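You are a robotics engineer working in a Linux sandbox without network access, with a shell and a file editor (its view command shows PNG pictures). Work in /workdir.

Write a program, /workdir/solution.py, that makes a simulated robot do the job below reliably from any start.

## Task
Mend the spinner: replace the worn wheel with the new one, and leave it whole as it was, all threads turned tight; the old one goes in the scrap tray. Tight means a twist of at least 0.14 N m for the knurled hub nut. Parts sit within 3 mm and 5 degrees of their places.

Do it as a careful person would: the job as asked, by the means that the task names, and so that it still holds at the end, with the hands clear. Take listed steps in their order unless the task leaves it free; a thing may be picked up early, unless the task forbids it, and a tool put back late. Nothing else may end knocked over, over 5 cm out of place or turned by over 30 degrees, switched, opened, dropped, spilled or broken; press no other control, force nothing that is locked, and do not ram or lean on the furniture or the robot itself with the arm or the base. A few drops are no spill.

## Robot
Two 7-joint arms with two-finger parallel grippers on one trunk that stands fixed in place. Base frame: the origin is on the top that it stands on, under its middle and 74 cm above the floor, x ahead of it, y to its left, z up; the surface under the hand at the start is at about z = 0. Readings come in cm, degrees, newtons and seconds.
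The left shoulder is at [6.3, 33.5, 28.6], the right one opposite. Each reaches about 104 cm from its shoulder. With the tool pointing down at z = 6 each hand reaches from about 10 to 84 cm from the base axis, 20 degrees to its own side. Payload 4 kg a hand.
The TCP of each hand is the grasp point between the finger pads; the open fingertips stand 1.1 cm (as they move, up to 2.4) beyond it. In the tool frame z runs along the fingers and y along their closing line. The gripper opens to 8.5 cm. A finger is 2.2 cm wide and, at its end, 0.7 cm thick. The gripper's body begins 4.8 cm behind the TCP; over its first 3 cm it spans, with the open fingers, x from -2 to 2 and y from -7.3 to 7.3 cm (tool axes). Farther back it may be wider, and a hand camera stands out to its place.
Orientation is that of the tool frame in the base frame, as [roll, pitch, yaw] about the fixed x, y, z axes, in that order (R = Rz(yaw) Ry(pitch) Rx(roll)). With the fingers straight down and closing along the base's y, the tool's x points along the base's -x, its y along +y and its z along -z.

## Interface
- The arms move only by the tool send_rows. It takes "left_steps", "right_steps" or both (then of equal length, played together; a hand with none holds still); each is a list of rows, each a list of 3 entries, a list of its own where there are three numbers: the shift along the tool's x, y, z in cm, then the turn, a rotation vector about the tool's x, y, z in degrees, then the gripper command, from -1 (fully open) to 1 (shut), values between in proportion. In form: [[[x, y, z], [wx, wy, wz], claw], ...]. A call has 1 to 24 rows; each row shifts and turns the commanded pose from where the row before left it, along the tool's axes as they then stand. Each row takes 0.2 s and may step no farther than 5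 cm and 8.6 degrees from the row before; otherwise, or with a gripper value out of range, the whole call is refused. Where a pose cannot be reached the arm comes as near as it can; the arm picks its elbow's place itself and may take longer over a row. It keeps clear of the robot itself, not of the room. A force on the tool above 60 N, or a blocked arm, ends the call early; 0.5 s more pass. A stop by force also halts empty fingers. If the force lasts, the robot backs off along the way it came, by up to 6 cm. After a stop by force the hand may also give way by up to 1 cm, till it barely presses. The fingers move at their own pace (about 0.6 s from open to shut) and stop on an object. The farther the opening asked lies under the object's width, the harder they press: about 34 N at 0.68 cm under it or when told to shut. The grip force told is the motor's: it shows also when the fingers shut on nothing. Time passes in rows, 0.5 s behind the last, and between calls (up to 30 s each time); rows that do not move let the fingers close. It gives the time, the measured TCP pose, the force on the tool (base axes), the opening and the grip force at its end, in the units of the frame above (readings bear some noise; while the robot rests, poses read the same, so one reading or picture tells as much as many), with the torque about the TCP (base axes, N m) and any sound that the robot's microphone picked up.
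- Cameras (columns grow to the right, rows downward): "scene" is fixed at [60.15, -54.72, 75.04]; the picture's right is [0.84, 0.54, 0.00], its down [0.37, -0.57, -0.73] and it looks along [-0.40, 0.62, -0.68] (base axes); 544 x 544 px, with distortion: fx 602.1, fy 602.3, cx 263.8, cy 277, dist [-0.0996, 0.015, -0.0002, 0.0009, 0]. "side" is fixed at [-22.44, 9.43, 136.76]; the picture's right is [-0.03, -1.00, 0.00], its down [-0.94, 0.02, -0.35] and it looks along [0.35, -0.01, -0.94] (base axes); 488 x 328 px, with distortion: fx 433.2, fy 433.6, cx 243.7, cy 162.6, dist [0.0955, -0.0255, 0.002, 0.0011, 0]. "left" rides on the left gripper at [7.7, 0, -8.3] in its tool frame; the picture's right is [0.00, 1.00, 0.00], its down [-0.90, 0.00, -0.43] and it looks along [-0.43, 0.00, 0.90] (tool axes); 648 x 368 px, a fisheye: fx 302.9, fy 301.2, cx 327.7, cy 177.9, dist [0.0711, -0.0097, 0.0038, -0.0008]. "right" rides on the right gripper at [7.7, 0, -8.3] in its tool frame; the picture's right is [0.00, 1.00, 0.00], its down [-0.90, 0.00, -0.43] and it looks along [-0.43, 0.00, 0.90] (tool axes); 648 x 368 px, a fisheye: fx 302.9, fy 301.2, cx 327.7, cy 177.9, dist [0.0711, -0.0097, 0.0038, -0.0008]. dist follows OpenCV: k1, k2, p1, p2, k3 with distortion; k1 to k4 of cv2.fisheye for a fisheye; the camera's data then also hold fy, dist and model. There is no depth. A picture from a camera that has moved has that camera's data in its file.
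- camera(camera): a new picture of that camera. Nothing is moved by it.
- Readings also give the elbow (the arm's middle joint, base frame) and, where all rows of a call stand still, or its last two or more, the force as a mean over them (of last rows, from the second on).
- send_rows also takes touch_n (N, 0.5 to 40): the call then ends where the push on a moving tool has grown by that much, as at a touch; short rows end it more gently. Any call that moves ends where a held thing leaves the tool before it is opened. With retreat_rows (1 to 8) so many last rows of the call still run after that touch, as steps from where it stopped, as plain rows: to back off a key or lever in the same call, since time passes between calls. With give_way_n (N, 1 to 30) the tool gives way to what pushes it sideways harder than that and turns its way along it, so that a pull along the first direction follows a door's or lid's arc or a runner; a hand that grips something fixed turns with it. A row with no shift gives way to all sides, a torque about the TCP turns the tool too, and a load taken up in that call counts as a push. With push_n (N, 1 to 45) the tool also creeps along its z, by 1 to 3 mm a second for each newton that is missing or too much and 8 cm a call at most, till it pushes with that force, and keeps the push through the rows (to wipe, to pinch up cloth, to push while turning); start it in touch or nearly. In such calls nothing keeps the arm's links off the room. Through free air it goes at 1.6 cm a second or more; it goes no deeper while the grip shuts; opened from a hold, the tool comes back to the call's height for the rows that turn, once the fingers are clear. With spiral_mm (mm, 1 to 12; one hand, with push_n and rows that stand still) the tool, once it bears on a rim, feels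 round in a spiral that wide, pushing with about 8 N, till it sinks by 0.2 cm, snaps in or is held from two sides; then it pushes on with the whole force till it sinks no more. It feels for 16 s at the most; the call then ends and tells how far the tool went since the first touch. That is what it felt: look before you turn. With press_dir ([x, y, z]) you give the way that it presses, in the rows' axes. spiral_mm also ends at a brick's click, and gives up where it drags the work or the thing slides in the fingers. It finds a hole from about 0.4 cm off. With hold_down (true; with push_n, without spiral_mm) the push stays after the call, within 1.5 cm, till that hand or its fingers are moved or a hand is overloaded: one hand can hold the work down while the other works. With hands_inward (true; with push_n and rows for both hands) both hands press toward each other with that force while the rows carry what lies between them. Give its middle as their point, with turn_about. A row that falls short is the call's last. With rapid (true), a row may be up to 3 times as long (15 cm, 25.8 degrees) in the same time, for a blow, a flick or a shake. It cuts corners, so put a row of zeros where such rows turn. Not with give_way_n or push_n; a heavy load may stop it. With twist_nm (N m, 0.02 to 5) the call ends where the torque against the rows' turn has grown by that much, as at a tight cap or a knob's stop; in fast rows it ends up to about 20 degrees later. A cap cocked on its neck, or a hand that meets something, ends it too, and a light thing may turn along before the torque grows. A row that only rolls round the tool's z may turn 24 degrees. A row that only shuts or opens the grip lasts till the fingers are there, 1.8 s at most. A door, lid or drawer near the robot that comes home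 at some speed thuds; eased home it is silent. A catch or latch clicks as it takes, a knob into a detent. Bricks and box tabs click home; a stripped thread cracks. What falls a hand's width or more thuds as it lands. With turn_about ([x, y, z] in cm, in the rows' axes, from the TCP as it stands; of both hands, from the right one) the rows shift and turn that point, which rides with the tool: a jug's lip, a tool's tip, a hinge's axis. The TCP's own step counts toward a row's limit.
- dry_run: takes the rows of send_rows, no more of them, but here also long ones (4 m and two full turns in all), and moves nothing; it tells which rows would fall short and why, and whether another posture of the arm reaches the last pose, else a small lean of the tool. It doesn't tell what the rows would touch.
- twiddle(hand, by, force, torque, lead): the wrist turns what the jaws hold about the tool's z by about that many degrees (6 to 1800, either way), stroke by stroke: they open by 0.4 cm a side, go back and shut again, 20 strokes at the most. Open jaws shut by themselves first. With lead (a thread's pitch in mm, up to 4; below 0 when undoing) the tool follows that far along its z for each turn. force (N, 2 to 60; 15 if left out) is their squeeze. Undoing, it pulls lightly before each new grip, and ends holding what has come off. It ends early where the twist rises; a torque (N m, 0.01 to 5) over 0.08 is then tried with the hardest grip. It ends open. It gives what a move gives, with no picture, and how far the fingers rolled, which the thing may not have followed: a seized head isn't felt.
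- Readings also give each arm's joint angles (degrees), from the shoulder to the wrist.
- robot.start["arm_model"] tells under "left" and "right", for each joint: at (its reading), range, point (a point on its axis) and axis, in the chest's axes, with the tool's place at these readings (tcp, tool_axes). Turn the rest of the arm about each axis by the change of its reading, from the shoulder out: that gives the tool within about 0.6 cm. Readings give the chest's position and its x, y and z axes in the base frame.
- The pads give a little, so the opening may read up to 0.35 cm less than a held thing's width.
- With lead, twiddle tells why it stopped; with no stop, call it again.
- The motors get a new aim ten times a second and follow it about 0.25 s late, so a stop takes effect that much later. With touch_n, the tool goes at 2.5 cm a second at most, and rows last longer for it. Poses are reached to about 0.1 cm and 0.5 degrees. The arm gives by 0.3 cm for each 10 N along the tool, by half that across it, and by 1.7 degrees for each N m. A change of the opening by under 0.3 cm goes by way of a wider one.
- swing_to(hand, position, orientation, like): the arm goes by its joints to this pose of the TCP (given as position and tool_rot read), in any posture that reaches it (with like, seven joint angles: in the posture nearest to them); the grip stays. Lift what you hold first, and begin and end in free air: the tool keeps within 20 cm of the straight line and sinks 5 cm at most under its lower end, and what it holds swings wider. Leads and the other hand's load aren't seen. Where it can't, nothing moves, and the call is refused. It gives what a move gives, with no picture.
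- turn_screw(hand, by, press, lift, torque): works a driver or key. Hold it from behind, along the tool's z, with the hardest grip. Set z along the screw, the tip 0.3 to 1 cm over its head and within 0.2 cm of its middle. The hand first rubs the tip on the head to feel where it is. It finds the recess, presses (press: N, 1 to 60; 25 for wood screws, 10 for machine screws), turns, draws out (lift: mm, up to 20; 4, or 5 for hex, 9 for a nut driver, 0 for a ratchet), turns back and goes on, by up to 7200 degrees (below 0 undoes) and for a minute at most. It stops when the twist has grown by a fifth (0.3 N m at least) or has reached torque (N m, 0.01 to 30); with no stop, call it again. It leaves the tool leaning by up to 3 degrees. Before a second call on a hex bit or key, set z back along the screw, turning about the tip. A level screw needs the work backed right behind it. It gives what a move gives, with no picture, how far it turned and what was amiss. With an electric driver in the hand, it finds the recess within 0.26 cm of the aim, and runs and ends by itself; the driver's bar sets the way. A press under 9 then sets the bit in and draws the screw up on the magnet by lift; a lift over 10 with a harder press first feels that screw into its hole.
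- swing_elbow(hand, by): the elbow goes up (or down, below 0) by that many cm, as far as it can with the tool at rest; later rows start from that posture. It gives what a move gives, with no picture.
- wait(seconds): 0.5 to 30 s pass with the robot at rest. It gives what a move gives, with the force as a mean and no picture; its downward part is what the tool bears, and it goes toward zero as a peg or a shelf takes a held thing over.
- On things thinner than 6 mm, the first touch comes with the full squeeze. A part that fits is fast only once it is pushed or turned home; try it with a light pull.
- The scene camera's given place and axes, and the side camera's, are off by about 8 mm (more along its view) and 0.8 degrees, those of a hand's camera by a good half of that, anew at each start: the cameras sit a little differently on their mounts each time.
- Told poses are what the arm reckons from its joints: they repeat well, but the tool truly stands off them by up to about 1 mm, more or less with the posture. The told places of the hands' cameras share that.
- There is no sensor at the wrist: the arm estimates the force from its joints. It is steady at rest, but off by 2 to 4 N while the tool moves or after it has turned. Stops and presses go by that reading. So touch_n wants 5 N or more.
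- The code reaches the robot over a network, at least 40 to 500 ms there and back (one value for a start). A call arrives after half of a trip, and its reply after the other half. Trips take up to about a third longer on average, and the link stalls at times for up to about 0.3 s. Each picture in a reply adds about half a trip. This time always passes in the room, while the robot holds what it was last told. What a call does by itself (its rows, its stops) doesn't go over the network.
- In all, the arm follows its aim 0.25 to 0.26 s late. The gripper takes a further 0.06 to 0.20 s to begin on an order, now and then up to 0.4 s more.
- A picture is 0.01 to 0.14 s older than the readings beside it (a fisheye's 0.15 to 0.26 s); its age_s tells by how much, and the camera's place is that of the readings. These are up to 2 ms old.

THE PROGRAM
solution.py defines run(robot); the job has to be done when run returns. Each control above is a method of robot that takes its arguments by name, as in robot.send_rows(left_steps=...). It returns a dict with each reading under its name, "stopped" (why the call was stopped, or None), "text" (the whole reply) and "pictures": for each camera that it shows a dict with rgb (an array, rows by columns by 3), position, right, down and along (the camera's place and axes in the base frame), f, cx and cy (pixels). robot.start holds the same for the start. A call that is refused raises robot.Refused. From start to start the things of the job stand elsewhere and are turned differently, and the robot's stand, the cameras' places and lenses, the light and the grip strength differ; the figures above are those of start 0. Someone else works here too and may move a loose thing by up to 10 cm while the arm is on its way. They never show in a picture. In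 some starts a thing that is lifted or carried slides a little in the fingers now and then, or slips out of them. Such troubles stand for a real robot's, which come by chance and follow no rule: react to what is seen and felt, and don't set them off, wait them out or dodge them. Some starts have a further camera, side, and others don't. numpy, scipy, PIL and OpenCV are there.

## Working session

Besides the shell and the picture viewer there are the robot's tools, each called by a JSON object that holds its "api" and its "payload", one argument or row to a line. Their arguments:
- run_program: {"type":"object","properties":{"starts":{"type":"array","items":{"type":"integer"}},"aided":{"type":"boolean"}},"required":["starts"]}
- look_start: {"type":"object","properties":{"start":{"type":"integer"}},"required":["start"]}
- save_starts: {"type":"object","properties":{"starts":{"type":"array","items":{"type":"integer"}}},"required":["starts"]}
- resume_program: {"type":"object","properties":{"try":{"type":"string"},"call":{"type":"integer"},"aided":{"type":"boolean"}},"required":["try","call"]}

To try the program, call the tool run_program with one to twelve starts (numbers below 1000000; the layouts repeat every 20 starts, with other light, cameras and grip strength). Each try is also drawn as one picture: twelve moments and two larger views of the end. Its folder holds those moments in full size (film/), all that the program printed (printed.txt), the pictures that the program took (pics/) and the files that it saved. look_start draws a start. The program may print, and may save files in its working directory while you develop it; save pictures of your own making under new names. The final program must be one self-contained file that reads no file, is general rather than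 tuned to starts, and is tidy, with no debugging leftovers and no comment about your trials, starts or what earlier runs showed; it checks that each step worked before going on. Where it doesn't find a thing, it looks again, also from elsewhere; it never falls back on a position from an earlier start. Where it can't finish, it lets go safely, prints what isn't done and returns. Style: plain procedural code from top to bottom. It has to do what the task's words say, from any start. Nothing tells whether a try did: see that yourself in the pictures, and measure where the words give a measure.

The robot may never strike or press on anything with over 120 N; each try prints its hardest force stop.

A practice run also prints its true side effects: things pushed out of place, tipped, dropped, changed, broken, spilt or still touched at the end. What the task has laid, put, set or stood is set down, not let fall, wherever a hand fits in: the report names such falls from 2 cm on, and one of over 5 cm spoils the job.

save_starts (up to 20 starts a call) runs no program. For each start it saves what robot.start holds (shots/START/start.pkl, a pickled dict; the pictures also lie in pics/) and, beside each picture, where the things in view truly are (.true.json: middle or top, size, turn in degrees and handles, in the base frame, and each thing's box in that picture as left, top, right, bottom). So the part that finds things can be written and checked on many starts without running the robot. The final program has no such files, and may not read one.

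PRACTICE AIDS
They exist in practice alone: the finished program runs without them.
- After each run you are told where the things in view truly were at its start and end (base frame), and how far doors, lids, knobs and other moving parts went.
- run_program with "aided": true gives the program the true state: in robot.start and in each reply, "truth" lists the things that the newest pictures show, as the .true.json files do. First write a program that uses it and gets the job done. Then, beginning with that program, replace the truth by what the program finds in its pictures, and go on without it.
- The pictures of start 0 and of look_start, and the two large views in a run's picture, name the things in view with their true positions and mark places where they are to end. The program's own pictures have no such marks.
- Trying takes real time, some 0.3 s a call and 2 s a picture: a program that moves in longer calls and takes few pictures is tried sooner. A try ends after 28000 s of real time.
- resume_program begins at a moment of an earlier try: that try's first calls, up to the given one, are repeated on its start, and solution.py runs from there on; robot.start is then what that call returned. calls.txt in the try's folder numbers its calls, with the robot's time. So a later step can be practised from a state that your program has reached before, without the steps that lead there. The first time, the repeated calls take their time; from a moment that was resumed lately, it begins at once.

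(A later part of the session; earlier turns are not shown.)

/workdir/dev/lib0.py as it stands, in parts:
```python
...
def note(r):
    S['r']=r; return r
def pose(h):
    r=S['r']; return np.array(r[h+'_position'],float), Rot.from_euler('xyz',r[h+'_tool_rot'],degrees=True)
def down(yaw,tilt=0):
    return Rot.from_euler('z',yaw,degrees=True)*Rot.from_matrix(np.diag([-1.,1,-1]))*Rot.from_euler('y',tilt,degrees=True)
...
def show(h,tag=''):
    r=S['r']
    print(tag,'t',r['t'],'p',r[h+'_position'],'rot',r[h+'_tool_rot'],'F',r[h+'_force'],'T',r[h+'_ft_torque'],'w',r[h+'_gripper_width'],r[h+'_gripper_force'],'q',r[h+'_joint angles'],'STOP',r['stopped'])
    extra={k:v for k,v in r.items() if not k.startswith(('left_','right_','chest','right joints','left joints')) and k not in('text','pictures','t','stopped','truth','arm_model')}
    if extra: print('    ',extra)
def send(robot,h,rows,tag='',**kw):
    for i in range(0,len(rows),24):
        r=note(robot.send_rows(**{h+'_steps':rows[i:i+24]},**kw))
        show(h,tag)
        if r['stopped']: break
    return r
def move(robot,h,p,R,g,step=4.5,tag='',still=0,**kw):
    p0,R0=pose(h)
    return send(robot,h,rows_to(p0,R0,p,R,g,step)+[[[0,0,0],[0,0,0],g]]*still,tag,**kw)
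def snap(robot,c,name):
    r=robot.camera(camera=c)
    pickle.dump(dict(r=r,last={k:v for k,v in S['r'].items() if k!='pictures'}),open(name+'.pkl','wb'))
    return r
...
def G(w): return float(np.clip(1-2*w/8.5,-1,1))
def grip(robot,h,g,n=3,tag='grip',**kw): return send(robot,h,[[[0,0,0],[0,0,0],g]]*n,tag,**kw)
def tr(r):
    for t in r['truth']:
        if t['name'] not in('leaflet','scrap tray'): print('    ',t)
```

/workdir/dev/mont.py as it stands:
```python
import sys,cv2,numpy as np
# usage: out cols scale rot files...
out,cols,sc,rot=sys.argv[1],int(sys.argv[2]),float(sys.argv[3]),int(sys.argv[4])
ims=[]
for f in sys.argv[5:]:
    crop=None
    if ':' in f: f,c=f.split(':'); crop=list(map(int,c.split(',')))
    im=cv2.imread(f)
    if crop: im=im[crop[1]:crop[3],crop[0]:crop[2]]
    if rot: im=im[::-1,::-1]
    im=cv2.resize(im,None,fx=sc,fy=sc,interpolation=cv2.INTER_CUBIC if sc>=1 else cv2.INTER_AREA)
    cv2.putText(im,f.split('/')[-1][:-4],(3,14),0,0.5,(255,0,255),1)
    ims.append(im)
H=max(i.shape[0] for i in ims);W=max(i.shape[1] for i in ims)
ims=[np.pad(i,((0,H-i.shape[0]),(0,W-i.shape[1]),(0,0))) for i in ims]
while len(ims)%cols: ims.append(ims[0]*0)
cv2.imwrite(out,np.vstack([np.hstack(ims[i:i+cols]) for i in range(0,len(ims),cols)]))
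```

{"api": "run_program", "payload": {
  "starts": [0],
  "aided": true
}}

```text
start 0: the program ran to its end; ended at 56 s after 44 calls; force stops 0; side effects: none; picture: runs/003_start0/film.png
truly, at the start (base frame, cm): new wheel middle [15.9, 26.0, 1.0], turned 94.0 degrees; hub cap middle [17.0, 7.0, 8.0], turned -90.0 degrees; worn wheel middle [17.0, 7.0, 5.8], turned -90.0 degrees; scrap tray top [22.0, -20.0, 0.4], turned -90.0 degrees; leaflet middle [51.2, -1.1, 13.3], turned -91.0 degrees; scrap tray middle [22.0, -20.0, 1.3], turned -90.0 degrees
truly, at the end (base frame, cm): new wheel middle [15.9, 26.0, 1.0], turned 94.0 degrees; brass axle bush middle [17.0, 7.0, 6.7], turned -90.0 degrees; knurled hub nut middle [17.0, 7.0, 8.1], turned -90.0 degrees; hub cap middle [28.1, -5.0, 1.1], turned -90.0 degrees; worn wheel middle [17.0, 7.0, 5.8], turned -90.0 degrees; scrap tray top [22.0, -20.0, 0.4], turned -90.0 degrees; scrap tray middle [22.0, -20.0, 1.3], turned -90.0 degrees; leaflet middle [51.2, -1.1, 13.3], turned -91.0 degrees
2, 18.7] STOP None
 t 50.7 p [28.07, -5.01, 2.65] rot [180.0, 0.1, 90.2] F [-0.1, 0.2, 0.2] T [0.03, 0.06, 0.0] w 3.59 34.1 q [42.0, 36.4, -13.1, 123.1, 20.7, 22.6, 18.3] STOP stopped in row 7 (right hand): the force on the tool changed by as much as was asked; the commanded pose now lies on the row's line, as far along as the tool got
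     {'stopped in row 7 (right hand)': "the force on the tool changed by as much as was asked; the commanded pose now lies on the row's line, as far along as the tool got"}
grip t 51.7 p [28.08, -5.01, 2.64] rot [180.0, 0.1, 90.2] F [-0.2, 0.4, 0.5] T [-0.04, -0.08, -0.02] w 5.0 0.0 q [42.0, 36.4, -13.1, 123.1, 20.7, 22.6, 18.3] STOP None
 t 52.9 p [27.92, -4.97, 14.09] rot [179.6, -0.3, 89.6] F [0.6, 0.6, 0.1] T [-0.05, 0.23, 0.07] w 5.0 0.0 q [34.5, 21.5, -22.4, 117.3, 12.2, 42.8, 25.2] STOP None
     {'name': 'new wheel', 'centre': [15.9, 26.0, 1.0], 'size': [5.6, 5.6, 2.0], 'yaw': 94.0, 'tilt': 0, 'foot_top_z': [0.0, 2.0]}
     {'name': 'brass axle bush', 'centre': [17.0, 7.0, 6.7], 'size': [2.2, 2.1, 1.8], 'yaw': -90.0, 'tilt': 0, 'foot_top_z': [5.8, 7.6]}
     {'name': 'knurled hub nut', 'centre': [17.0, 7.0, 8.1], 'size': [2.6, 2.6, 1.0], 'yaw': -90.0, 'tilt': 0, 'foot_top_z': [7.6, 8.6]}
     {'name': 'hub cap', 'centre': [28.1, -5.0, 1.1], 'size': [3.6, 3.6, 2.2], 'yaw': -90.0, 'tilt': 0, 'foot_top_z': [0.0, 2.2]}
     {'name': 'worn wheel', 'centre': [17.0, 7.0, 5.8], 'size': [5.6, 5.6, 2.0], 'yaw': -90.0, 'tilt': 0, 'foot_top_z': [4.8, 6.8]}
 t 54.4 p [16.94, 6.98, 13.9] rot [-179.9, 0.2, 90.0] F [0.7, -0.7, -1.6] T [0.16, 0.14, 0.15] w 8.48 0.0 q [58.3, 28.4, -22.8, 106.2, 14.2, 48.4, 1.9] STOP None
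 t 55.7 p [16.99, 6.95, 10.23] rot [-179.8, 0.0, 90.0] F [0.7, -0.7, -1.0] T [0.29, 0.2, 0.06] w 8.48 0.0 q [59.3, 32.0, -21.3, 108.8, 16.3, 42.2, 0.2] STOP None
     {'name': 'new wheel', 'centre': [15.9, 26.0, 1.0], 'size': [5.6, 5.6, 2.0], 'yaw': 94.0, 'tilt': 0, 'foot_top_z': [0.0, 2.0]}
     {'name': 'brass axle bush', 'centre': [17.0, 7.0, 6.7], 'size': [2.2, 2.1, 1.8], 'yaw': -90.0, 'tilt': 0, 'foot_top_z': [5.8, 7.6]}
     {'name': 'knurled hub nut', 'centre': [17.0, 7.0, 8.1], 'size': [2.6, 2.6, 1.0], 'yaw': -90.0, 'tilt': 0, 'foot_top_z': [7.6, 8.6]}
     {'name': 'hub cap', 'centre': [28.1, -5.0, 1.1], 'size': [3.6, 3.6, 2.2], 'yaw': -90.0, 'tilt': 0, 'foot_top_z': [0.0, 2.2]}
     {'name': 'worn wheel', 'centre': [17.0, 7.0, 5.8], 'size': [5.6, 5.6, 2.0], 'yaw': -90.0, 'tilt': 0, 'foot_top_z': [4.8, 6.8]}
```

```bash
cd /workdir; grep -v "^ *{" runs/003_start0/printed.txt | sed 's/ q \[.*\] STOP/ S/' | cut -c1-170; P=runs/003_start0/pics; ls $P | grep png | tr '\n' ' '; python3 dev/mont.py pics/a.png 2 1.4 1 $(ls $P/*right.png | tail -6)
```

```text
 t 2.4 p [28.06, -5.0, 29.99] rot [179.9, 0.0, -180.0] F [0.5, 0.5, -0.1] T [-0.31, 0.0, -0.02] w 8.53 0.0 S None
 t 5.3 p [28.02, -5.03, 4.96] rot [-179.9, 0.4, 90.0] F [-1.6, -3.9, -0.5] T [0.32, -0.78, 0.08] w 8.53 0.1 S None
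grip t 7.2 p [27.89, -5.06, 5.04] rot [179.9, 0.3, 90.1] F [-1.6, -2.7, -0.8] T [0.17, -0.82, 0.04] w 8.53 0.1 S None
table 8.5 t 11.5 p [28.1, -5.02, 1.11] rot [-179.9, 0.0, 89.9] F [-0.3, -0.9, 1.2] T [0.2, -0.05, 0.0] w 8.53 0.2 S stopped in row 19 (right hand): the force on the tool 
grip t 12.7 p [28.11, -5.03, 1.11] rot [-179.9, 0.0, 89.9] F [-0.2, -0.9, 0.7] T [0.28, 0.03, -0.08] w 8.53 0.9 S None
 t 13.5 p [27.97, -5.07, 3.96] rot [-179.9, 0.0, 89.9] F [-0.8, -0.7, 0.5] T [0.11, -0.13, -0.05] w 8.53 0.1 S None
grip t 15.1 p [27.95, -5.06, 3.95] rot [-179.9, 0.0, 89.9] F [-0.4, -1.5, 0.8] T [0.28, -0.03, -0.23] w 5.61 0.0 S None
table 5.6 t 17.7 p [28.01, -5.06, 1.98] rot [-179.9, 0.0, 89.9] F [1.5, 0.8, 0.0] T [-0.02, 0.26, -0.06] w 5.65 0.3 S stopped in row 11 (right hand): the force on the too
grip t 18.9 p [28.01, -5.06, 1.98] rot [-179.9, 0.0, 89.9] F [1.6, 0.8, -0.2] T [0.04, 0.34, 0.0] w 5.65 0.4 S None
 t 19.7 p [27.99, -4.94, 4.03] rot [-180.0, -0.1, 89.9] F [-0.1, 0.9, -1.6] T [-0.12, 0.03, 0.02] w 5.65 0.0 S None
grip t 21.2 p [27.94, -4.98, 3.98] rot [-179.9, 0.0, 89.9] F [0.3, 0.1, -1.1] T [0.02, 0.13, 0.11] w 3.63 0.1 S None
table 3.6 t 23.5 p [27.97, -4.97, 2.31] rot [179.9, -0.3, 90.2] F [0.5, 1.5, 1.3] T [0.02, 0.08, 0.13] w 3.63 0.3 S stopped in row 9 (right hand): the force on the tool c
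grip t 24.7 p [27.97, -5.0, 2.31] rot [179.8, -0.3, 90.2] F [0.4, 0.8, 0.9] T [0.0, 0.0, 0.08] w 3.63 0.2 S None
 t 25.5 p [27.98, -4.98, 4.0] rot [-179.8, 0.0, 90.2] F [0.8, 0.7, 0.0] T [-0.24, 0.12, 0.02] w 3.59 0.1 S None
grip t 26.9 p [28.0, -4.98, 4.0] rot [-179.8, 0.0, 90.2] F [0.5, 1.2, 0.0] T [-0.4, 0.14, -0.02] w 2.04 0.1 S None
table 2.0 t 29.3 p [28.01, -4.98, 2.43] rot [-179.8, 0.0, 90.2] F [-0.1, -1.1, 0.9] T [0.27, -0.1, 0.0] w 1.99 0.0 S stopped in row 9 (right hand): the force on the tool 
grip t 30.5 p [28.03, -4.98, 2.43] rot [-179.8, 0.0, 90.2] F [0.2, -1.0, 0.1] T [0.19, -0.15, -0.06] w 1.99 0.1 S None
 t 31.3 p [27.96, -5.06, 4.03] rot [179.7, 0.1, 89.8] F [-0.1, -1.0, -0.3] T [0.24, -0.01, 0.02] w 2.04 0.1 S None
 t 32.5 p [27.97, -4.95, 14.0] rot [179.9, 0.2, 89.8] F [-0.2, -1.2, -0.2] T [0.4, -0.14, -0.11] w 8.53 0.0 S None
 t 34.0 p [17.0, 7.02, 14.01] rot [-179.8, 0.0, 90.0] F [0.3, 0.0, 0.5] T [0.11, -0.21, 0.03] w 8.53 0.1 S None
 t 36.0 p [16.99, 7.03, 9.64] rot [179.9, -0.3, 90.1] F [-0.6, 0.3, -0.1] T [0.12, -0.22, 0.14] w 5.04 0.0 S None
 t 37.2 p [17.0, 6.98, 9.53] rot [-180.0, 0.1, 90.1] F [0.2, -0.4, -0.4] T [0.2, -0.2, 0.07] w 5.0 0.1 S None
grip t 38.3 p [17.0, 6.99, 9.55] rot [-179.9, 0.1, 90.1] F [0.1, -0.5, 0.2] T [0.25, -0.15, -0.05] w 3.59 33.5 S None
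grip t 39.5 p [17.0, 6.99, 9.55] rot [-180.0, 0.1, 90.1] F [0.1, -0.6, 0.0] T [0.25, -0.18, -0.07] w 3.59 33.9 S None
pull t 40.4 p [17.0, 6.99, 9.55] rot [-179.9, 0.1, 90.1] F [0.4, 1.0, -5.5] T [0.23, -0.19, -0.06] w 3.59 33.8 S None
pull t 41.1 p [17.02, 6.98, 9.88] rot [-180.0, 0.1, 90.1] F [0.6, 0.0, -0.6] T [0.18, 0.03, -0.02] w 3.59 34.3 S None
pull t 41.9 p [17.03, 6.96, 10.06] rot [-180.0, 0.1, 90.1] F [0.1, 1.0, -0.4] T [0.02, -0.14, 0.04] w 3.59 34.4 S None
pull t 42.7 p [17.03, 6.97, 10.19] rot [-180.0, 0.1, 90.1] F [0.5, 0.8, -0.2] T [0.22, 0.07, -0.03] w 3.59 33.7 S None
pull t 43.5 p [17.03, 6.95, 10.32] rot [-180.0, 0.1, 90.1] F [0.4, 0.2, -0.1] T [0.04, -0.22, 0.04] w 3.59 33.8 S None
pull t 44.2 p [17.05, 6.99, 10.5] rot [-180.0, 0.1, 90.1] F [0.0, -0.1, -0.4] T [0.26, -0.17, -0.1] w 3.59 33.6 S None
 t 46.0 p [16.94, 7.0, 13.99] rot [-180.0, 0.1, 90.1] F [-0.3, -0.1, 0.7] T [0.22, -0.2, 0.04] w 3.59 33.5 S None
 t 47.5 p [27.99, -5.13, 13.97] rot [-179.8, -0.1, 89.7] F [0.5, -0.6, 0.6] T [0.3, -0.06, 0.15] w 3.59 34.1 S None
 t 48.7 p [27.98, -4.87, 3.5] rot [179.9, 0.1, 90.2] F [-0.2, 0.1, 0.3] T [0.03, -0.26, 0.0] w 3.59 33.6 S None
 t 50.7 p [28.07, -5.01, 2.65] rot [180.0, 0.1, 90.2] F [-0.1, 0.2, 0.2] T [0.03, 0.06, 0.0] w 3.59 34.1 S stopped in row 7 (right hand): the force on the tool changed by
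grip t 51.7 p [28.08, -5.01, 2.64] rot [180.0, 0.1, 90.2] F [-0.2, 0.4, 0.5] T [-0.04, -0.08, -0.02] w 5.0 0.0 S None
 t 52.9 p [27.92, -4.97, 14.09] rot [179.6, -0.3, 89.6] F [0.6, 0.6, 0.1] T [-0.05, 0.23, 0.07] w 5.0 0.0 S None
 t 54.4 p [16.94, 6.98, 13.9] rot [-179.9, 0.2, 90.0] F [0.7, -0.7, -1.6] T [0.16, 0.14, 0.15] w 8.48 0.0 S None
 t 55.7 p [16.99, 6.95, 10.23] rot [-179.8, 0.0, 90.0] F [0.7, -0.7, -1.0] T [0.29, 0.2, 0.06] w 8.48 0.0 S None
000_left.png 000_right.png 000_scene.png 000_side.png 029_right.png 032_right.png 041_right.png 049_right.png 051_right.png 053_right.png 
```

View /workdir/pics/a.png

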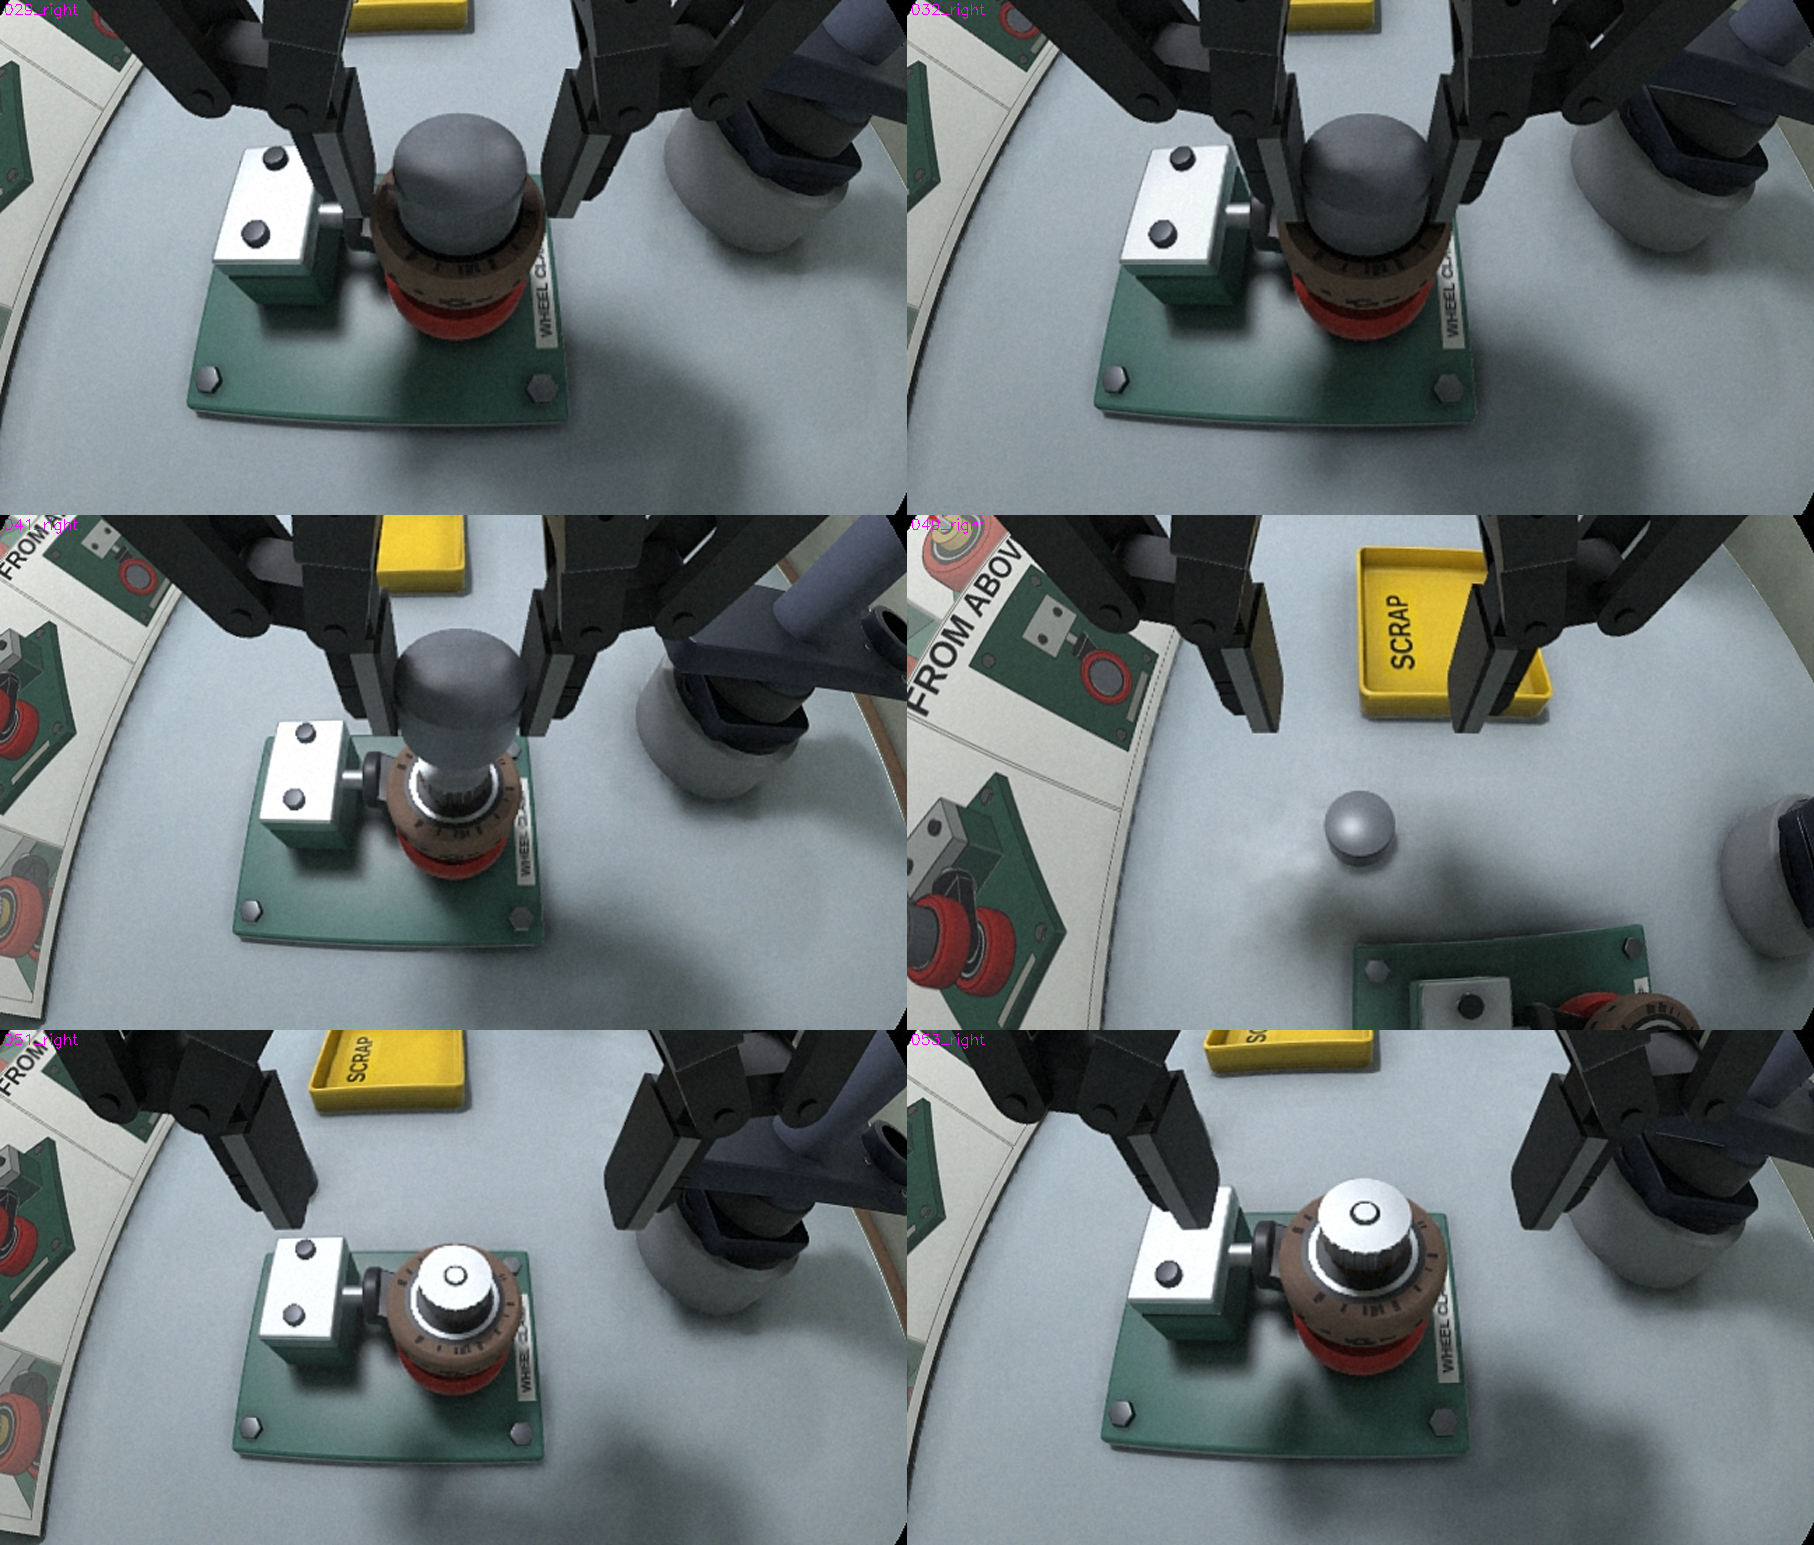

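```bash
cd /workdir; python3 - <<'E'
s=open('dev/lib0.py').read()
s=s.replace(",'q',r[h+'_joint angles'],'STOP',r['stopped'])",",'q7',r[h+'_joint angles'][6],'STOP',bool(r['stopped']))")
s=s.replace("print('    ',t)","print('    ',t['name'],t['centre'],t['yaw'],t['tilt'],t['foot_top_z'])")
open('dev/lib0.py','w').write(s)
E
cat dev/lib0.py > solution.py; cat >> solution.py <<'E'
def run(robot):
    note(robot.start)
    h='right'; R=down(-90); c=[17,7]
    note(robot.wait(seconds=0.5))
    move(robot,h,[c[0],c[1],10.05],R,G(3.6),step=1,still=2)
    grip(robot,h,1,1);grip(robot,h,1)
    tr(snap(robot,h,'n0'))
    for i in range(6):
        send(robot,h,[[[0,0,0],[0,0,-3],1]],'turn')
    for i in range(4):
        send(robot,h,[[[0,0,0],[0,0,-20],1]],'turn')
    tr(snap(robot,h,'n1'))
    grip(robot,h,G(3.6),1)
    move(robot,h,[c[0],c[1],10.1],R,G(3.6),step=1,still=2)
    for i in range(10):
        r=note(robot.twiddle(hand=h,by=-360,lead=-1.25,force=20))
        show(h,'twiddle')
        tr(snap(robot,h,f'n{i+2}'))
        if r[h+'_gripper_width']<2.8: break
    print(r['text'])
E
```

```text
(no output)
```

{"api": "resume_program", "payload": {
  "try": "003_start0",
  "call": 44,
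  "aided": true
}}

```text
start 0: the program ran to its end; ended at 282 s after 30 calls; force stops 0; side effects: wr nut is still touched; picture: runs/004_start0/film.png
truly, at the start (base frame, cm): new wheel middle [15.9, 26.0, 1.0], turned 94.0 degrees; hub cap middle [17.0, 7.0, 8.0], turned -90.0 degrees; worn wheel middle [17.0, 7.0, 5.8], turned -90.0 degrees; scrap tray top [22.0, -20.0, 0.4], turned -90.0 degrees; leaflet middle [51.2, -1.1, 13.3], turned -91.0 degrees; scrap tray middle [22.0, -20.0, 1.3], turned -90.0 degrees
truly, at the end (base frame, cm): new wheel middle [15.9, 26.0, 1.0], turned 94.0 degrees; brass axle bush middle [17.0, 7.0, 6.7], turned -90.0 degrees; knurled hub nut middle [17.0, 7.0, 9.4], turned 13.0 degrees; hub cap middle [28.1, -5.0, 1.1], turned -90.0 degrees; worn wheel middle [17.0, 7.0, 5.8], turned -90.0 degrees; scrap tray top [22.0, -20.0, 0.4], turned -90.0 degrees; scrap tray middle [22.0, -20.0, 1.3], turned -90.0 degrees; leaflet middle [51.2, -1.1, 13.3], turned -91.0 degrees
] F [3.2, 8.4, 2.0] T [-0.98, 1.5, 0.03] w 3.84 0.1 q7 143.4 STOP False
     {'fingers rolled': -360.0, 'strokes': 3}
     new wheel [15.9, 26.0, 1.0] 94.0 0 [0.0, 2.0]
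     brass axle bush [17.0, 7.0, 6.7] -90.0 0 [5.8, 7.6]
     knurled hub nut [17.0, 7.0, 8.6] 10.0 0 [8.1, 9.1]
     hub cap [28.1, -5.0, 1.1] -90.0 0 [0.0, 2.2]
     worn wheel [17.0, 7.0, 5.8] -90.0 0 [4.8, 6.8]
twiddle t 210.7 p [17.03, 7.04, 10.54] rot [179.9, -0.2, -90.6] F [3.1, 8.0, 1.6] T [-0.96, 1.38, -0.06] w 3.84 0.0 q7 144.5 STOP False
     {'fingers rolled': -360.0, 'strokes': 3}
     new wheel [15.9, 26.0, 1.0] 94.0 0 [0.0, 2.0]
     brass axle bush [17.0, 7.0, 6.7] -90.0 0 [5.8, 7.6]
     knurled hub nut [17.0, 7.0, 8.7] 12.0 0 [8.2, 9.2]
     hub cap [28.1, -5.0, 1.1] -90.0 0 [0.0, 2.2]
     worn wheel [17.0, 7.0, 5.8] -90.0 0 [4.8, 6.8]
twiddle t 247.4 p [17.0, 6.96, 10.65] rot [-179.7, -0.1, -90.8] F [3.2, 8.8, 1.8] T [-1.02, 1.3, 0.09] w 3.84 0.0 q7 144.7 STOP False
     {'fingers rolled': -360.0, 'strokes': 3}
     new wheel [15.9, 26.0, 1.0] 94.0 0 [0.0, 2.0]
     brass axle bush [17.0, 7.0, 6.7] -90.0 0 [5.8, 7.6]
     knurled hub nut [17.0, 7.0, 8.8] 13.0 0 [8.3, 9.3]
     hub cap [28.1, -5.0, 1.1] -90.0 0 [0.0, 2.2]
     worn wheel [17.0, 7.0, 5.8] -90.0 0 [4.8, 6.8]
twiddle t 281.9 p [17.03, 7.01, 11.29] rot [-179.6, 0.2, -90.9] F [3.5, 7.6, 0.7] T [-0.92, 1.56, -0.05] w 2.52 33.5 q7 145.3 STOP True
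     {'fingers rolled': -360.0, 'strokes': 3}
     new wheel [15.9, 26.0, 1.0] 94.0 0 [0.0, 2.0]
     brass axle bush [17.0, 7.0, 6.7] -90.0 0 [5.8, 7.6]
     knurled hub nut [17.0, 7.0, 9.4] 13.0 1 [8.9, 9.9]
     hub cap [28.1, -5.0, 1.1] -90.0 0 [0.0, 2.2]
     worn wheel [17.0, 7.0, 5.8] -90.0 0 [4.8, 6.8]
t: 281.9
left_position: [54.05, 38.86, 27.98]
left_tool_rot: [-180.0, 0.0, -180.0]
left_force: [-0.7, 1.9, 1.3]
left_ft_torque: [-0.35, -0.23, -0.1]
left_gripper_width: 8.53
left_gripper_force: 0.1
left_joint angles: [30.7, 36.8, 68.6, 80.6, -34.1, 85.2, -143.5]
left_elbow: [28.51, 20.7, 61.9]
right_position: [17.03, 7.01, 11.29]
right_tool_rot: [-179.6, 0.2, -90.9]
right_force: [3.5, 7.6, 0.7]
right_ft_torque: [-0.92, 1.56, -0.05]
right_gripper_width: 2.52
right_gripper_force: 33.5
right_joint angles: [33.9, 49.2, -67.9, 107.5, 53.1, 62.1, 145.3]
right_elbow: [32.6, -16.2, 56.5]
chest position: [0.02, 0.0, 28.59]
chest axes: [[1.0, 0.0, 0.0], [0.0, 1.0, 0.0], [0.0, 0.0, 1.0]]
fingers rolled: -360.0
strokes: 3
stopped: it has come off its thread and is still held
```

```bash
cd /workdir; grep -v "wheel\|bush\|hub cap" runs/004_start0/printed.txt | head -44| cut -c1-170
```

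```text
 t 58.0 p [16.98, 6.96, 10.02] rot [-179.8, 0.0, 90.0] F [0.8, -0.9, -0.2] T [0.33, 0.13, 0.08] w 3.57 0.0 q7 0.1 STOP False
grip t 59.2 p [17.01, 6.96, 10.04] rot [-179.8, 0.0, 90.0] F [0.4, -0.6, 0.6] T [0.21, -0.05, 0.24] w 2.6 33.4 q7 0.1 STOP False
grip t 60.4 p [17.01, 6.96, 10.04] rot [-179.8, 0.0, 90.0] F [0.3, -0.3, 0.5] T [0.18, -0.04, 0.24] w 2.6 34.5 q7 0.1 STOP False
     knurled hub nut [17.0, 7.0, 8.1] -90.0 0 [7.6, 8.6]
turn t 61.4 p [17.01, 6.96, 10.04] rot [-179.8, 0.0, 92.9] F [-0.4, -0.1, 1.3] T [0.04, 0.0, -0.22] w 2.6 33.8 q7 2.4 STOP False
turn t 62.1 p [17.02, 6.96, 10.04] rot [-179.7, 0.0, 95.6] F [0.1, 0.1, 0.6] T [0.02, 0.06, -0.14] w 2.6 33.6 q7 4.5 STOP False
turn t 62.9 p [17.01, 6.95, 10.03] rot [180.0, -0.2, 98.9] F [-0.7, 0.0, 0.7] T [0.04, -0.05, -0.22] w 2.6 34.2 q7 6.9 STOP False
turn t 63.7 p [17.01, 6.95, 10.03] rot [-180.0, -0.1, 101.6] F [0.3, -0.8, 0.5] T [0.22, 0.16, -0.07] w 2.6 33.7 q7 9.0 STOP False
turn t 64.5 p [17.02, 6.95, 10.03] rot [-180.0, -0.2, 104.9] F [-0.1, -0.6, -0.1] T [0.17, -0.12, -0.19] w 2.6 33.7 q7 11.6 STOP False
turn t 65.3 p [17.02, 6.95, 10.04] rot [-180.0, -0.2, 108.1] F [1.6, -0.5, -0.4] T [0.33, 0.34, -0.05] w 2.6 33.7 q7 14.1 STOP False
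turn t 66.1 p [17.03, 6.96, 10.04] rot [179.9, 0.0, 128.2] F [0.8, -0.3, -0.5] T [-0.05, 0.36, -0.12] w 2.6 33.7 q7 23.8 STOP False
turn t 66.9 p [17.03, 6.97, 10.05] rot [179.9, 0.2, 148.0] F [1.2, 0.8, 1.2] T [-0.08, 0.43, 0.11] w 2.6 33.5 q7 33.1 STOP False
turn t 67.7 p [17.07, 7.01, 10.06] rot [-180.0, 0.1, 168.1] F [0.9, 1.9, 1.3] T [-0.17, 0.47, 0.18] w 2.6 34.3 q7 44.6 STOP False
turn t 68.6 p [17.07, 7.02, 10.06] rot [180.0, 0.0, -171.7] F [1.2, 3.4, 0.8] T [-0.34, 0.61, 0.19] w 2.6 33.8 q7 57.3 STOP False
     knurled hub nut [17.0, 7.0, 8.2] 7.0 0 [7.7, 8.7]
grip t 69.8 p [17.07, 7.03, 10.07] rot [180.0, 0.0, -171.8] F [1.3, 4.3, 0.4] T [-0.47, 0.72, 0.15] w 3.59 0.1 q7 57.3 STOP False
 t 73.4 p [16.91, 6.99, 9.99] rot [-179.9, 0.0, 90.0] F [1.0, -0.2, 1.4] T [0.08, 0.2, -0.07] w 3.59 0.1 q7 -28.0 STOP False
twiddle t 100.6 p [17.0, 7.09, 10.14] rot [-179.7, 0.2, -90.0] F [2.5, 8.2, 1.4] T [-1.02, 1.05, -0.02] w 3.84 0.1 q7 137.3 STOP False
     {'fingers rolled': -360.0, 'strokes': 3}
     knurled hub nut [17.0, 7.0, 8.3] 8.0 0 [7.8, 8.8]
twiddle t 137.3 p [17.04, 6.98, 10.25] rot [179.8, 0.2, -90.2] F [3.0, 8.2, 2.1] T [-0.91, 1.23, 0.05] w 3.84 0.1 q7 141.3 STOP False
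     {'fingers rolled': -360.0, 'strokes': 3}
     knurled hub nut [17.0, 7.0, 8.4] 8.0 0 [7.9, 8.9]
twiddle t 174.0 p [17.03, 7.02, 10.37] rot [179.9, 0.2, -90.3] F [3.2, 8.4, 2.0] T [-0.98, 1.5, 0.03] w 3.84 0.1 q7 143.4 STOP False
     {'fingers rolled': -360.0, 'strokes': 3}
     knurled hub nut [17.0, 7.0, 8.6] 10.0 0 [8.1, 9.1]
twiddle t 210.7 p [17.03, 7.04, 10.54] rot [179.9, -0.2, -90.6] F [3.1, 8.0, 1.6] T [-0.96, 1.38, -0.06] w 3.84 0.0 q7 144.5 STOP False
     {'fingers rolled': -360.0, 'strokes': 3}
     knurled hub nut [17.0, 7.0, 8.7] 12.0 0 [8.2, 9.2]
twiddle t 247.4 p [17.0, 6.96, 10.65] rot [-179.7, -0.1, -90.8] F [3.2, 8.8, 1.8] T [-1.02, 1.3, 0.09] w 3.84 0.0 q7 144.7 STOP False
     {'fingers rolled': -360.0, 'strokes': 3}
     knurled hub nut [17.0, 7.0, 8.8] 13.0 0 [8.3, 9.3]
twiddle t 281.9 p [17.03, 7.01, 11.29] rot [-179.6, 0.2, -90.9] F [3.5, 7.6, 0.7] T [-0.92, 1.56, -0.05] w 2.52 33.5 q7 145.3 STOP True
     {'fingers rolled': -360.0, 'strokes': 3}
     knurled hub nut [17.0, 7.0, 9.4] 13.0 1 [8.9, 9.9]
t: 281.9
left_position: [54.05, 38.86, 27.98]
left_tool_rot: [-180.0, 0.0, -180.0]
left_force: [-0.7, 1.9, 1.3]
left_ft_torque: [-0.35, -0.23, -0.1]
left_gripper_width: 8.53
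left_gripper_force: 0.1
left_joint angles: [30.7, 36.8, 68.6, 80.6, -34.1, 85.2, -143.5]
left_elbow: [28.51, 20.7, 61.9]
```

```bash
cd /workdir; cat >> dev/lib0.py <<'E'
Z=[0,0,0]
def settle(robot,h,p,R,g,tol=0.025,n=5):
    for i in range(n):
        p0,R0=pose(h)
        if np.linalg.norm((p-p0)[:2])<tol and abs(p[2]-p0[2])<0.06: break
        move(robot,h,p,R,g,tag='  settle')
def park(robot,h,xy,R,z,w):
    p,_=pose(h)
    move(robot,h,[xy[0],xy[1],p[2]],R,1)
    move(robot,h,[xy[0],xy[1],z+0.6],R,1)
    send(robot,h,[[[0,0,.1],Z,1]]*12,'down',touch_n=5)
    grip(robot,h,G(w),1)
    tr(snap(robot,h,f'park{xy[0]}_{xy[1]}a'))
    move(robot,h,[xy[0],xy[1],7],R,G(w+2))
    snap(robot,h,f'park{xy[0]}_{xy[1]}b')
    move(robot,h,[xy[0],xy[1],14],R,-1)
E
cat dev/lib0.py > solution.py; cat >> solution.py <<'E'
def run(robot):
    note(robot.start)
    h='right'; R=down(-90); c=[17,7]
    note(robot.wait(seconds=0.5))
    move(robot,h,[c[0],c[1],10.1],down(-186),G(3.6),step=1)
    settle(robot,h,np.array([c[0],c[1],10.1]),down(-186),G(3.6))
    for i in range(16):
        r=send(robot,h,[[Z,Z,1]]+[[Z,[0,0,-24],1]]*8,'turn')
        z0=r[h+'_position'][2]
        r=send(robot,h,[[[0,0,-0.25],Z,1]],'pull')
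        if r[h+'_position'][2]-z0>0.13: break
        send(robot,h,[[[0,0,0.25-0.0667],Z,1],[Z,Z,G(3.6)]]+[[Z,[0,0,24],G(3.6)]]*8,'back')
    print(r['right_elbow'])
    send(robot,h,[[[0,0,-0.5],Z,1]]*4,'lift')
    tr(snap(robot,h,'nutheld'))
    park(robot,h,[24,-5],R,2.5,3.8)
    move(robot,h,[c[0],c[1],14],R,-1)
    move(robot,h,[c[0],c[1],9.45],R,G(3.4),step=2)
    settle(robot,h,np.array([c[0],c[1],9.45]),R,G(3.4))
    tr(snap(robot,h,'bush0'))
    grip(robot,h,1,1)
    send(robot,h,[[[0,0,-0.25],Z,1]],'pull')
    send(robot,h,[[[0,0,-0.5],Z,1]]*8,'lift')
    tr(snap(robot,h,'bushheld'))
    park(robot,h,[19,-5],R,3.65,3.4)
    move(robot,h,[c[0],c[1],14],R,-1)
    move(robot,h,[c[0],c[1],11],R,-1)
    snap(robot,h,'worn0')
    move(robot,h,[c[0],c[1],7.2],R,G(7),step=2)
    settle(robot,h,np.array([c[0],c[1],7.2]),R,G(7))
    grip(robot,h,1,1)
    send(robot,h,[[[0,0,-0.25],Z,1]],'pull')
    send(robot,h,[[[0,0,-0.5],Z,1]]*10,'lift')
    tr(snap(robot,h,'wornheld'))
    park(robot,h,[32,22],R,2.4,7)
    move(robot,h,[c[0],c[1],14],R,-1)
    snap(robot,h,'axle0')
    move(robot,h,[c[0],c[1],9],R,-1)
    snap(robot,h,'axle1')
    move(robot,h,[c[0],c[1]+4,9],R,-1)
    move(robot,h,[c[0],c[1]+4,7],down(-90,-35),-1)
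    snap(robot,h,'axle2')
    move(robot,h,[c[0],c[1]+4,14],R,-1)
E
```

```text
(no output)
```

{"api": "resume_program", "payload": {
  "try": "003_start0",
  "call": 44,
  "aided": true
}}

```text
start 0: the program ran to its end; ended at 208 s after 96 calls; force stops 0; side effects: none; picture: runs/005_start0/film.png
truly, at the start (base frame, cm): new wheel middle [15.9, 26.0, 1.0], turned 94.0 degrees; hub cap middle [17.0, 7.0, 8.0], turned -90.0 degrees; worn wheel middle [17.0, 7.0, 5.8], turned -90.0 degrees; scrap tray top [22.0, -20.0, 0.4], turned -90.0 degrees; leaflet middle [51.2, -1.1, 13.3], turned -91.0 degrees; scrap tray middle [22.0, -20.0, 1.3], turned -90.0 degrees
truly, at the end (base frame, cm): new wheel middle [15.9, 26.0, 1.0], turned 94.0 degrees; brass axle bush middle [19.1, -5.0, 0.9], turned -90.0 degrees; knurled hub nut middle [24.0, -5.0, 0.5], turned -47.0 degrees; hub cap middle [28.5, -4.9, 1.1], turned -90.0 degrees; worn wheel middle [31.9, 22.1, 1.0], turned -90.0 degrees; scrap tray top [22.0, -20.0, 0.4], turned -90.0 degrees; scrap tray middle [22.0, -20.0, 1.3], turned -90.0 degrees; leaflet middle [51.2, -1.1, 13.3], turned -91.0 degrees
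9, 0.2, 90.0] F [2.4, -1.2, -2.3] T [-0.17, 0.04, 0.05] w 5.61 33.6 q7 -21.7 STOP False
lift t 192.6 p [17.05, 7.06, 12.38] rot [180.0, 0.0, 90.0] F [0.7, 1.9, -1.1] T [-0.24, 0.04, 0.03] w 5.61 34.3 q7 -16.9 STOP False
     new wheel [15.9, 26.0, 1.0] 94.0 0 [0.0, 2.0]
     brass axle bush [19.1, -5.0, 0.9] -90.0 0 [0.0, 1.8]
     knurled hub nut [24.0, -5.0, 0.5] -47.0 0 [0.0, 1.0]
     hub cap [28.5, -4.9, 1.1] -90.0 0 [0.0, 2.2]
     worn wheel [17.0, 7.1, 11.0] -90.0 1 [10.0, 12.1]
 t 194.5 p [31.93, 22.04, 12.38] rot [179.9, 0.0, 90.1] F [0.6, 0.2, -0.5] T [-0.17, -0.13, -0.07] w 5.61 33.7 q7 3.7 STOP False
 t 195.6 p [31.9, 22.05, 2.97] rot [180.0, 0.0, 90.1] F [1.7, -0.4, -0.2] T [-0.1, 0.09, -0.15] w 5.61 34.2 q7 0.6 STOP False
down t 198.2 p [31.95, 22.04, 2.4] rot [180.0, 0.0, 90.0] F [-0.9, 0.1, 1.1] T [0.04, -0.02, 0.29] w 5.61 33.0 q7 0.5 STOP True
     {'stopped in row 10 (right hand)': "the force on the tool changed by as much as was asked; the commanded pose now lies on the row's line, as far along as the tool got"}
grip t 199.2 p [31.94, 22.04, 2.39] rot [180.0, 0.0, 90.0] F [-0.6, 0.6, 0.8] T [-0.03, 0.09, 0.34] w 6.99 0.1 q7 0.5 STOP False
     new wheel [15.9, 26.0, 1.0] 94.0 0 [0.0, 2.0]
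     brass axle bush [19.1, -5.0, 0.9] -90.0 0 [0.0, 1.8]
     knurled hub nut [24.0, -5.0, 0.5] -47.0 0 [0.0, 1.0]
     hub cap [28.5, -4.9, 1.1] -90.0 0 [0.0, 2.2]
     worn wheel [31.9, 22.1, 1.0] -90.0 0 [0.0, 2.0]
 t 200.3 p [32.0, 21.88, 6.94] rot [180.0, 0.0, 90.0] F [-0.8, 1.7, -1.0] T [-0.21, -0.17, 0.17] w 8.48 0.1 q7 2.0 STOP False
 t 201.4 p [32.02, 22.09, 14.07] rot [180.0, -0.1, 90.0] F [-1.3, -0.2, 0.3] T [-0.04, -0.22, 0.17] w 8.48 0.0 q7 4.7 STOP False
 t 202.9 p [17.06, 6.93, 14.04] rot [179.9, -0.1, 89.9] F [-0.7, 0.7, 0.2] T [-0.01, -0.13, 0.15] w 8.48 0.0 q7 -15.3 STOP False
 t 204.0 p [16.94, 7.02, 8.96] rot [-179.8, 0.3, 90.0] F [-1.5, 0.9, 0.2] T [-0.09, -0.26, 0.01] w 8.48 0.0 q7 -19.1 STOP False
 t 204.9 p [17.01, 11.08, 9.04] rot [-179.8, 0.3, 89.9] F [-0.2, 1.5, -0.1] T [-0.22, 0.04, 0.23] w 8.48 0.1 q7 -18.9 STOP False
 t 206.3 p [17.0, 10.93, 7.66] rot [-180.0, 23.8, 90.4] F [-1.0, 1.2, -0.3] T [-0.1, 0.05, 0.25] w 8.48 0.2 q7 -12.5 STOP False
     {'right hand out of reach, approached as far as the arm can': 'row 4 (row 4: the arm would meet the other arm; short by 0.3 cm and 4.0 degrees)'}
 t 207.6 p [16.87, 10.98, 14.04] rot [179.7, -0.1, 89.8] F [-1.4, 1.0, -0.7] T [-0.06, -0.13, -0.07] w 8.48 0.0 q7 -15.5 STOP False
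```

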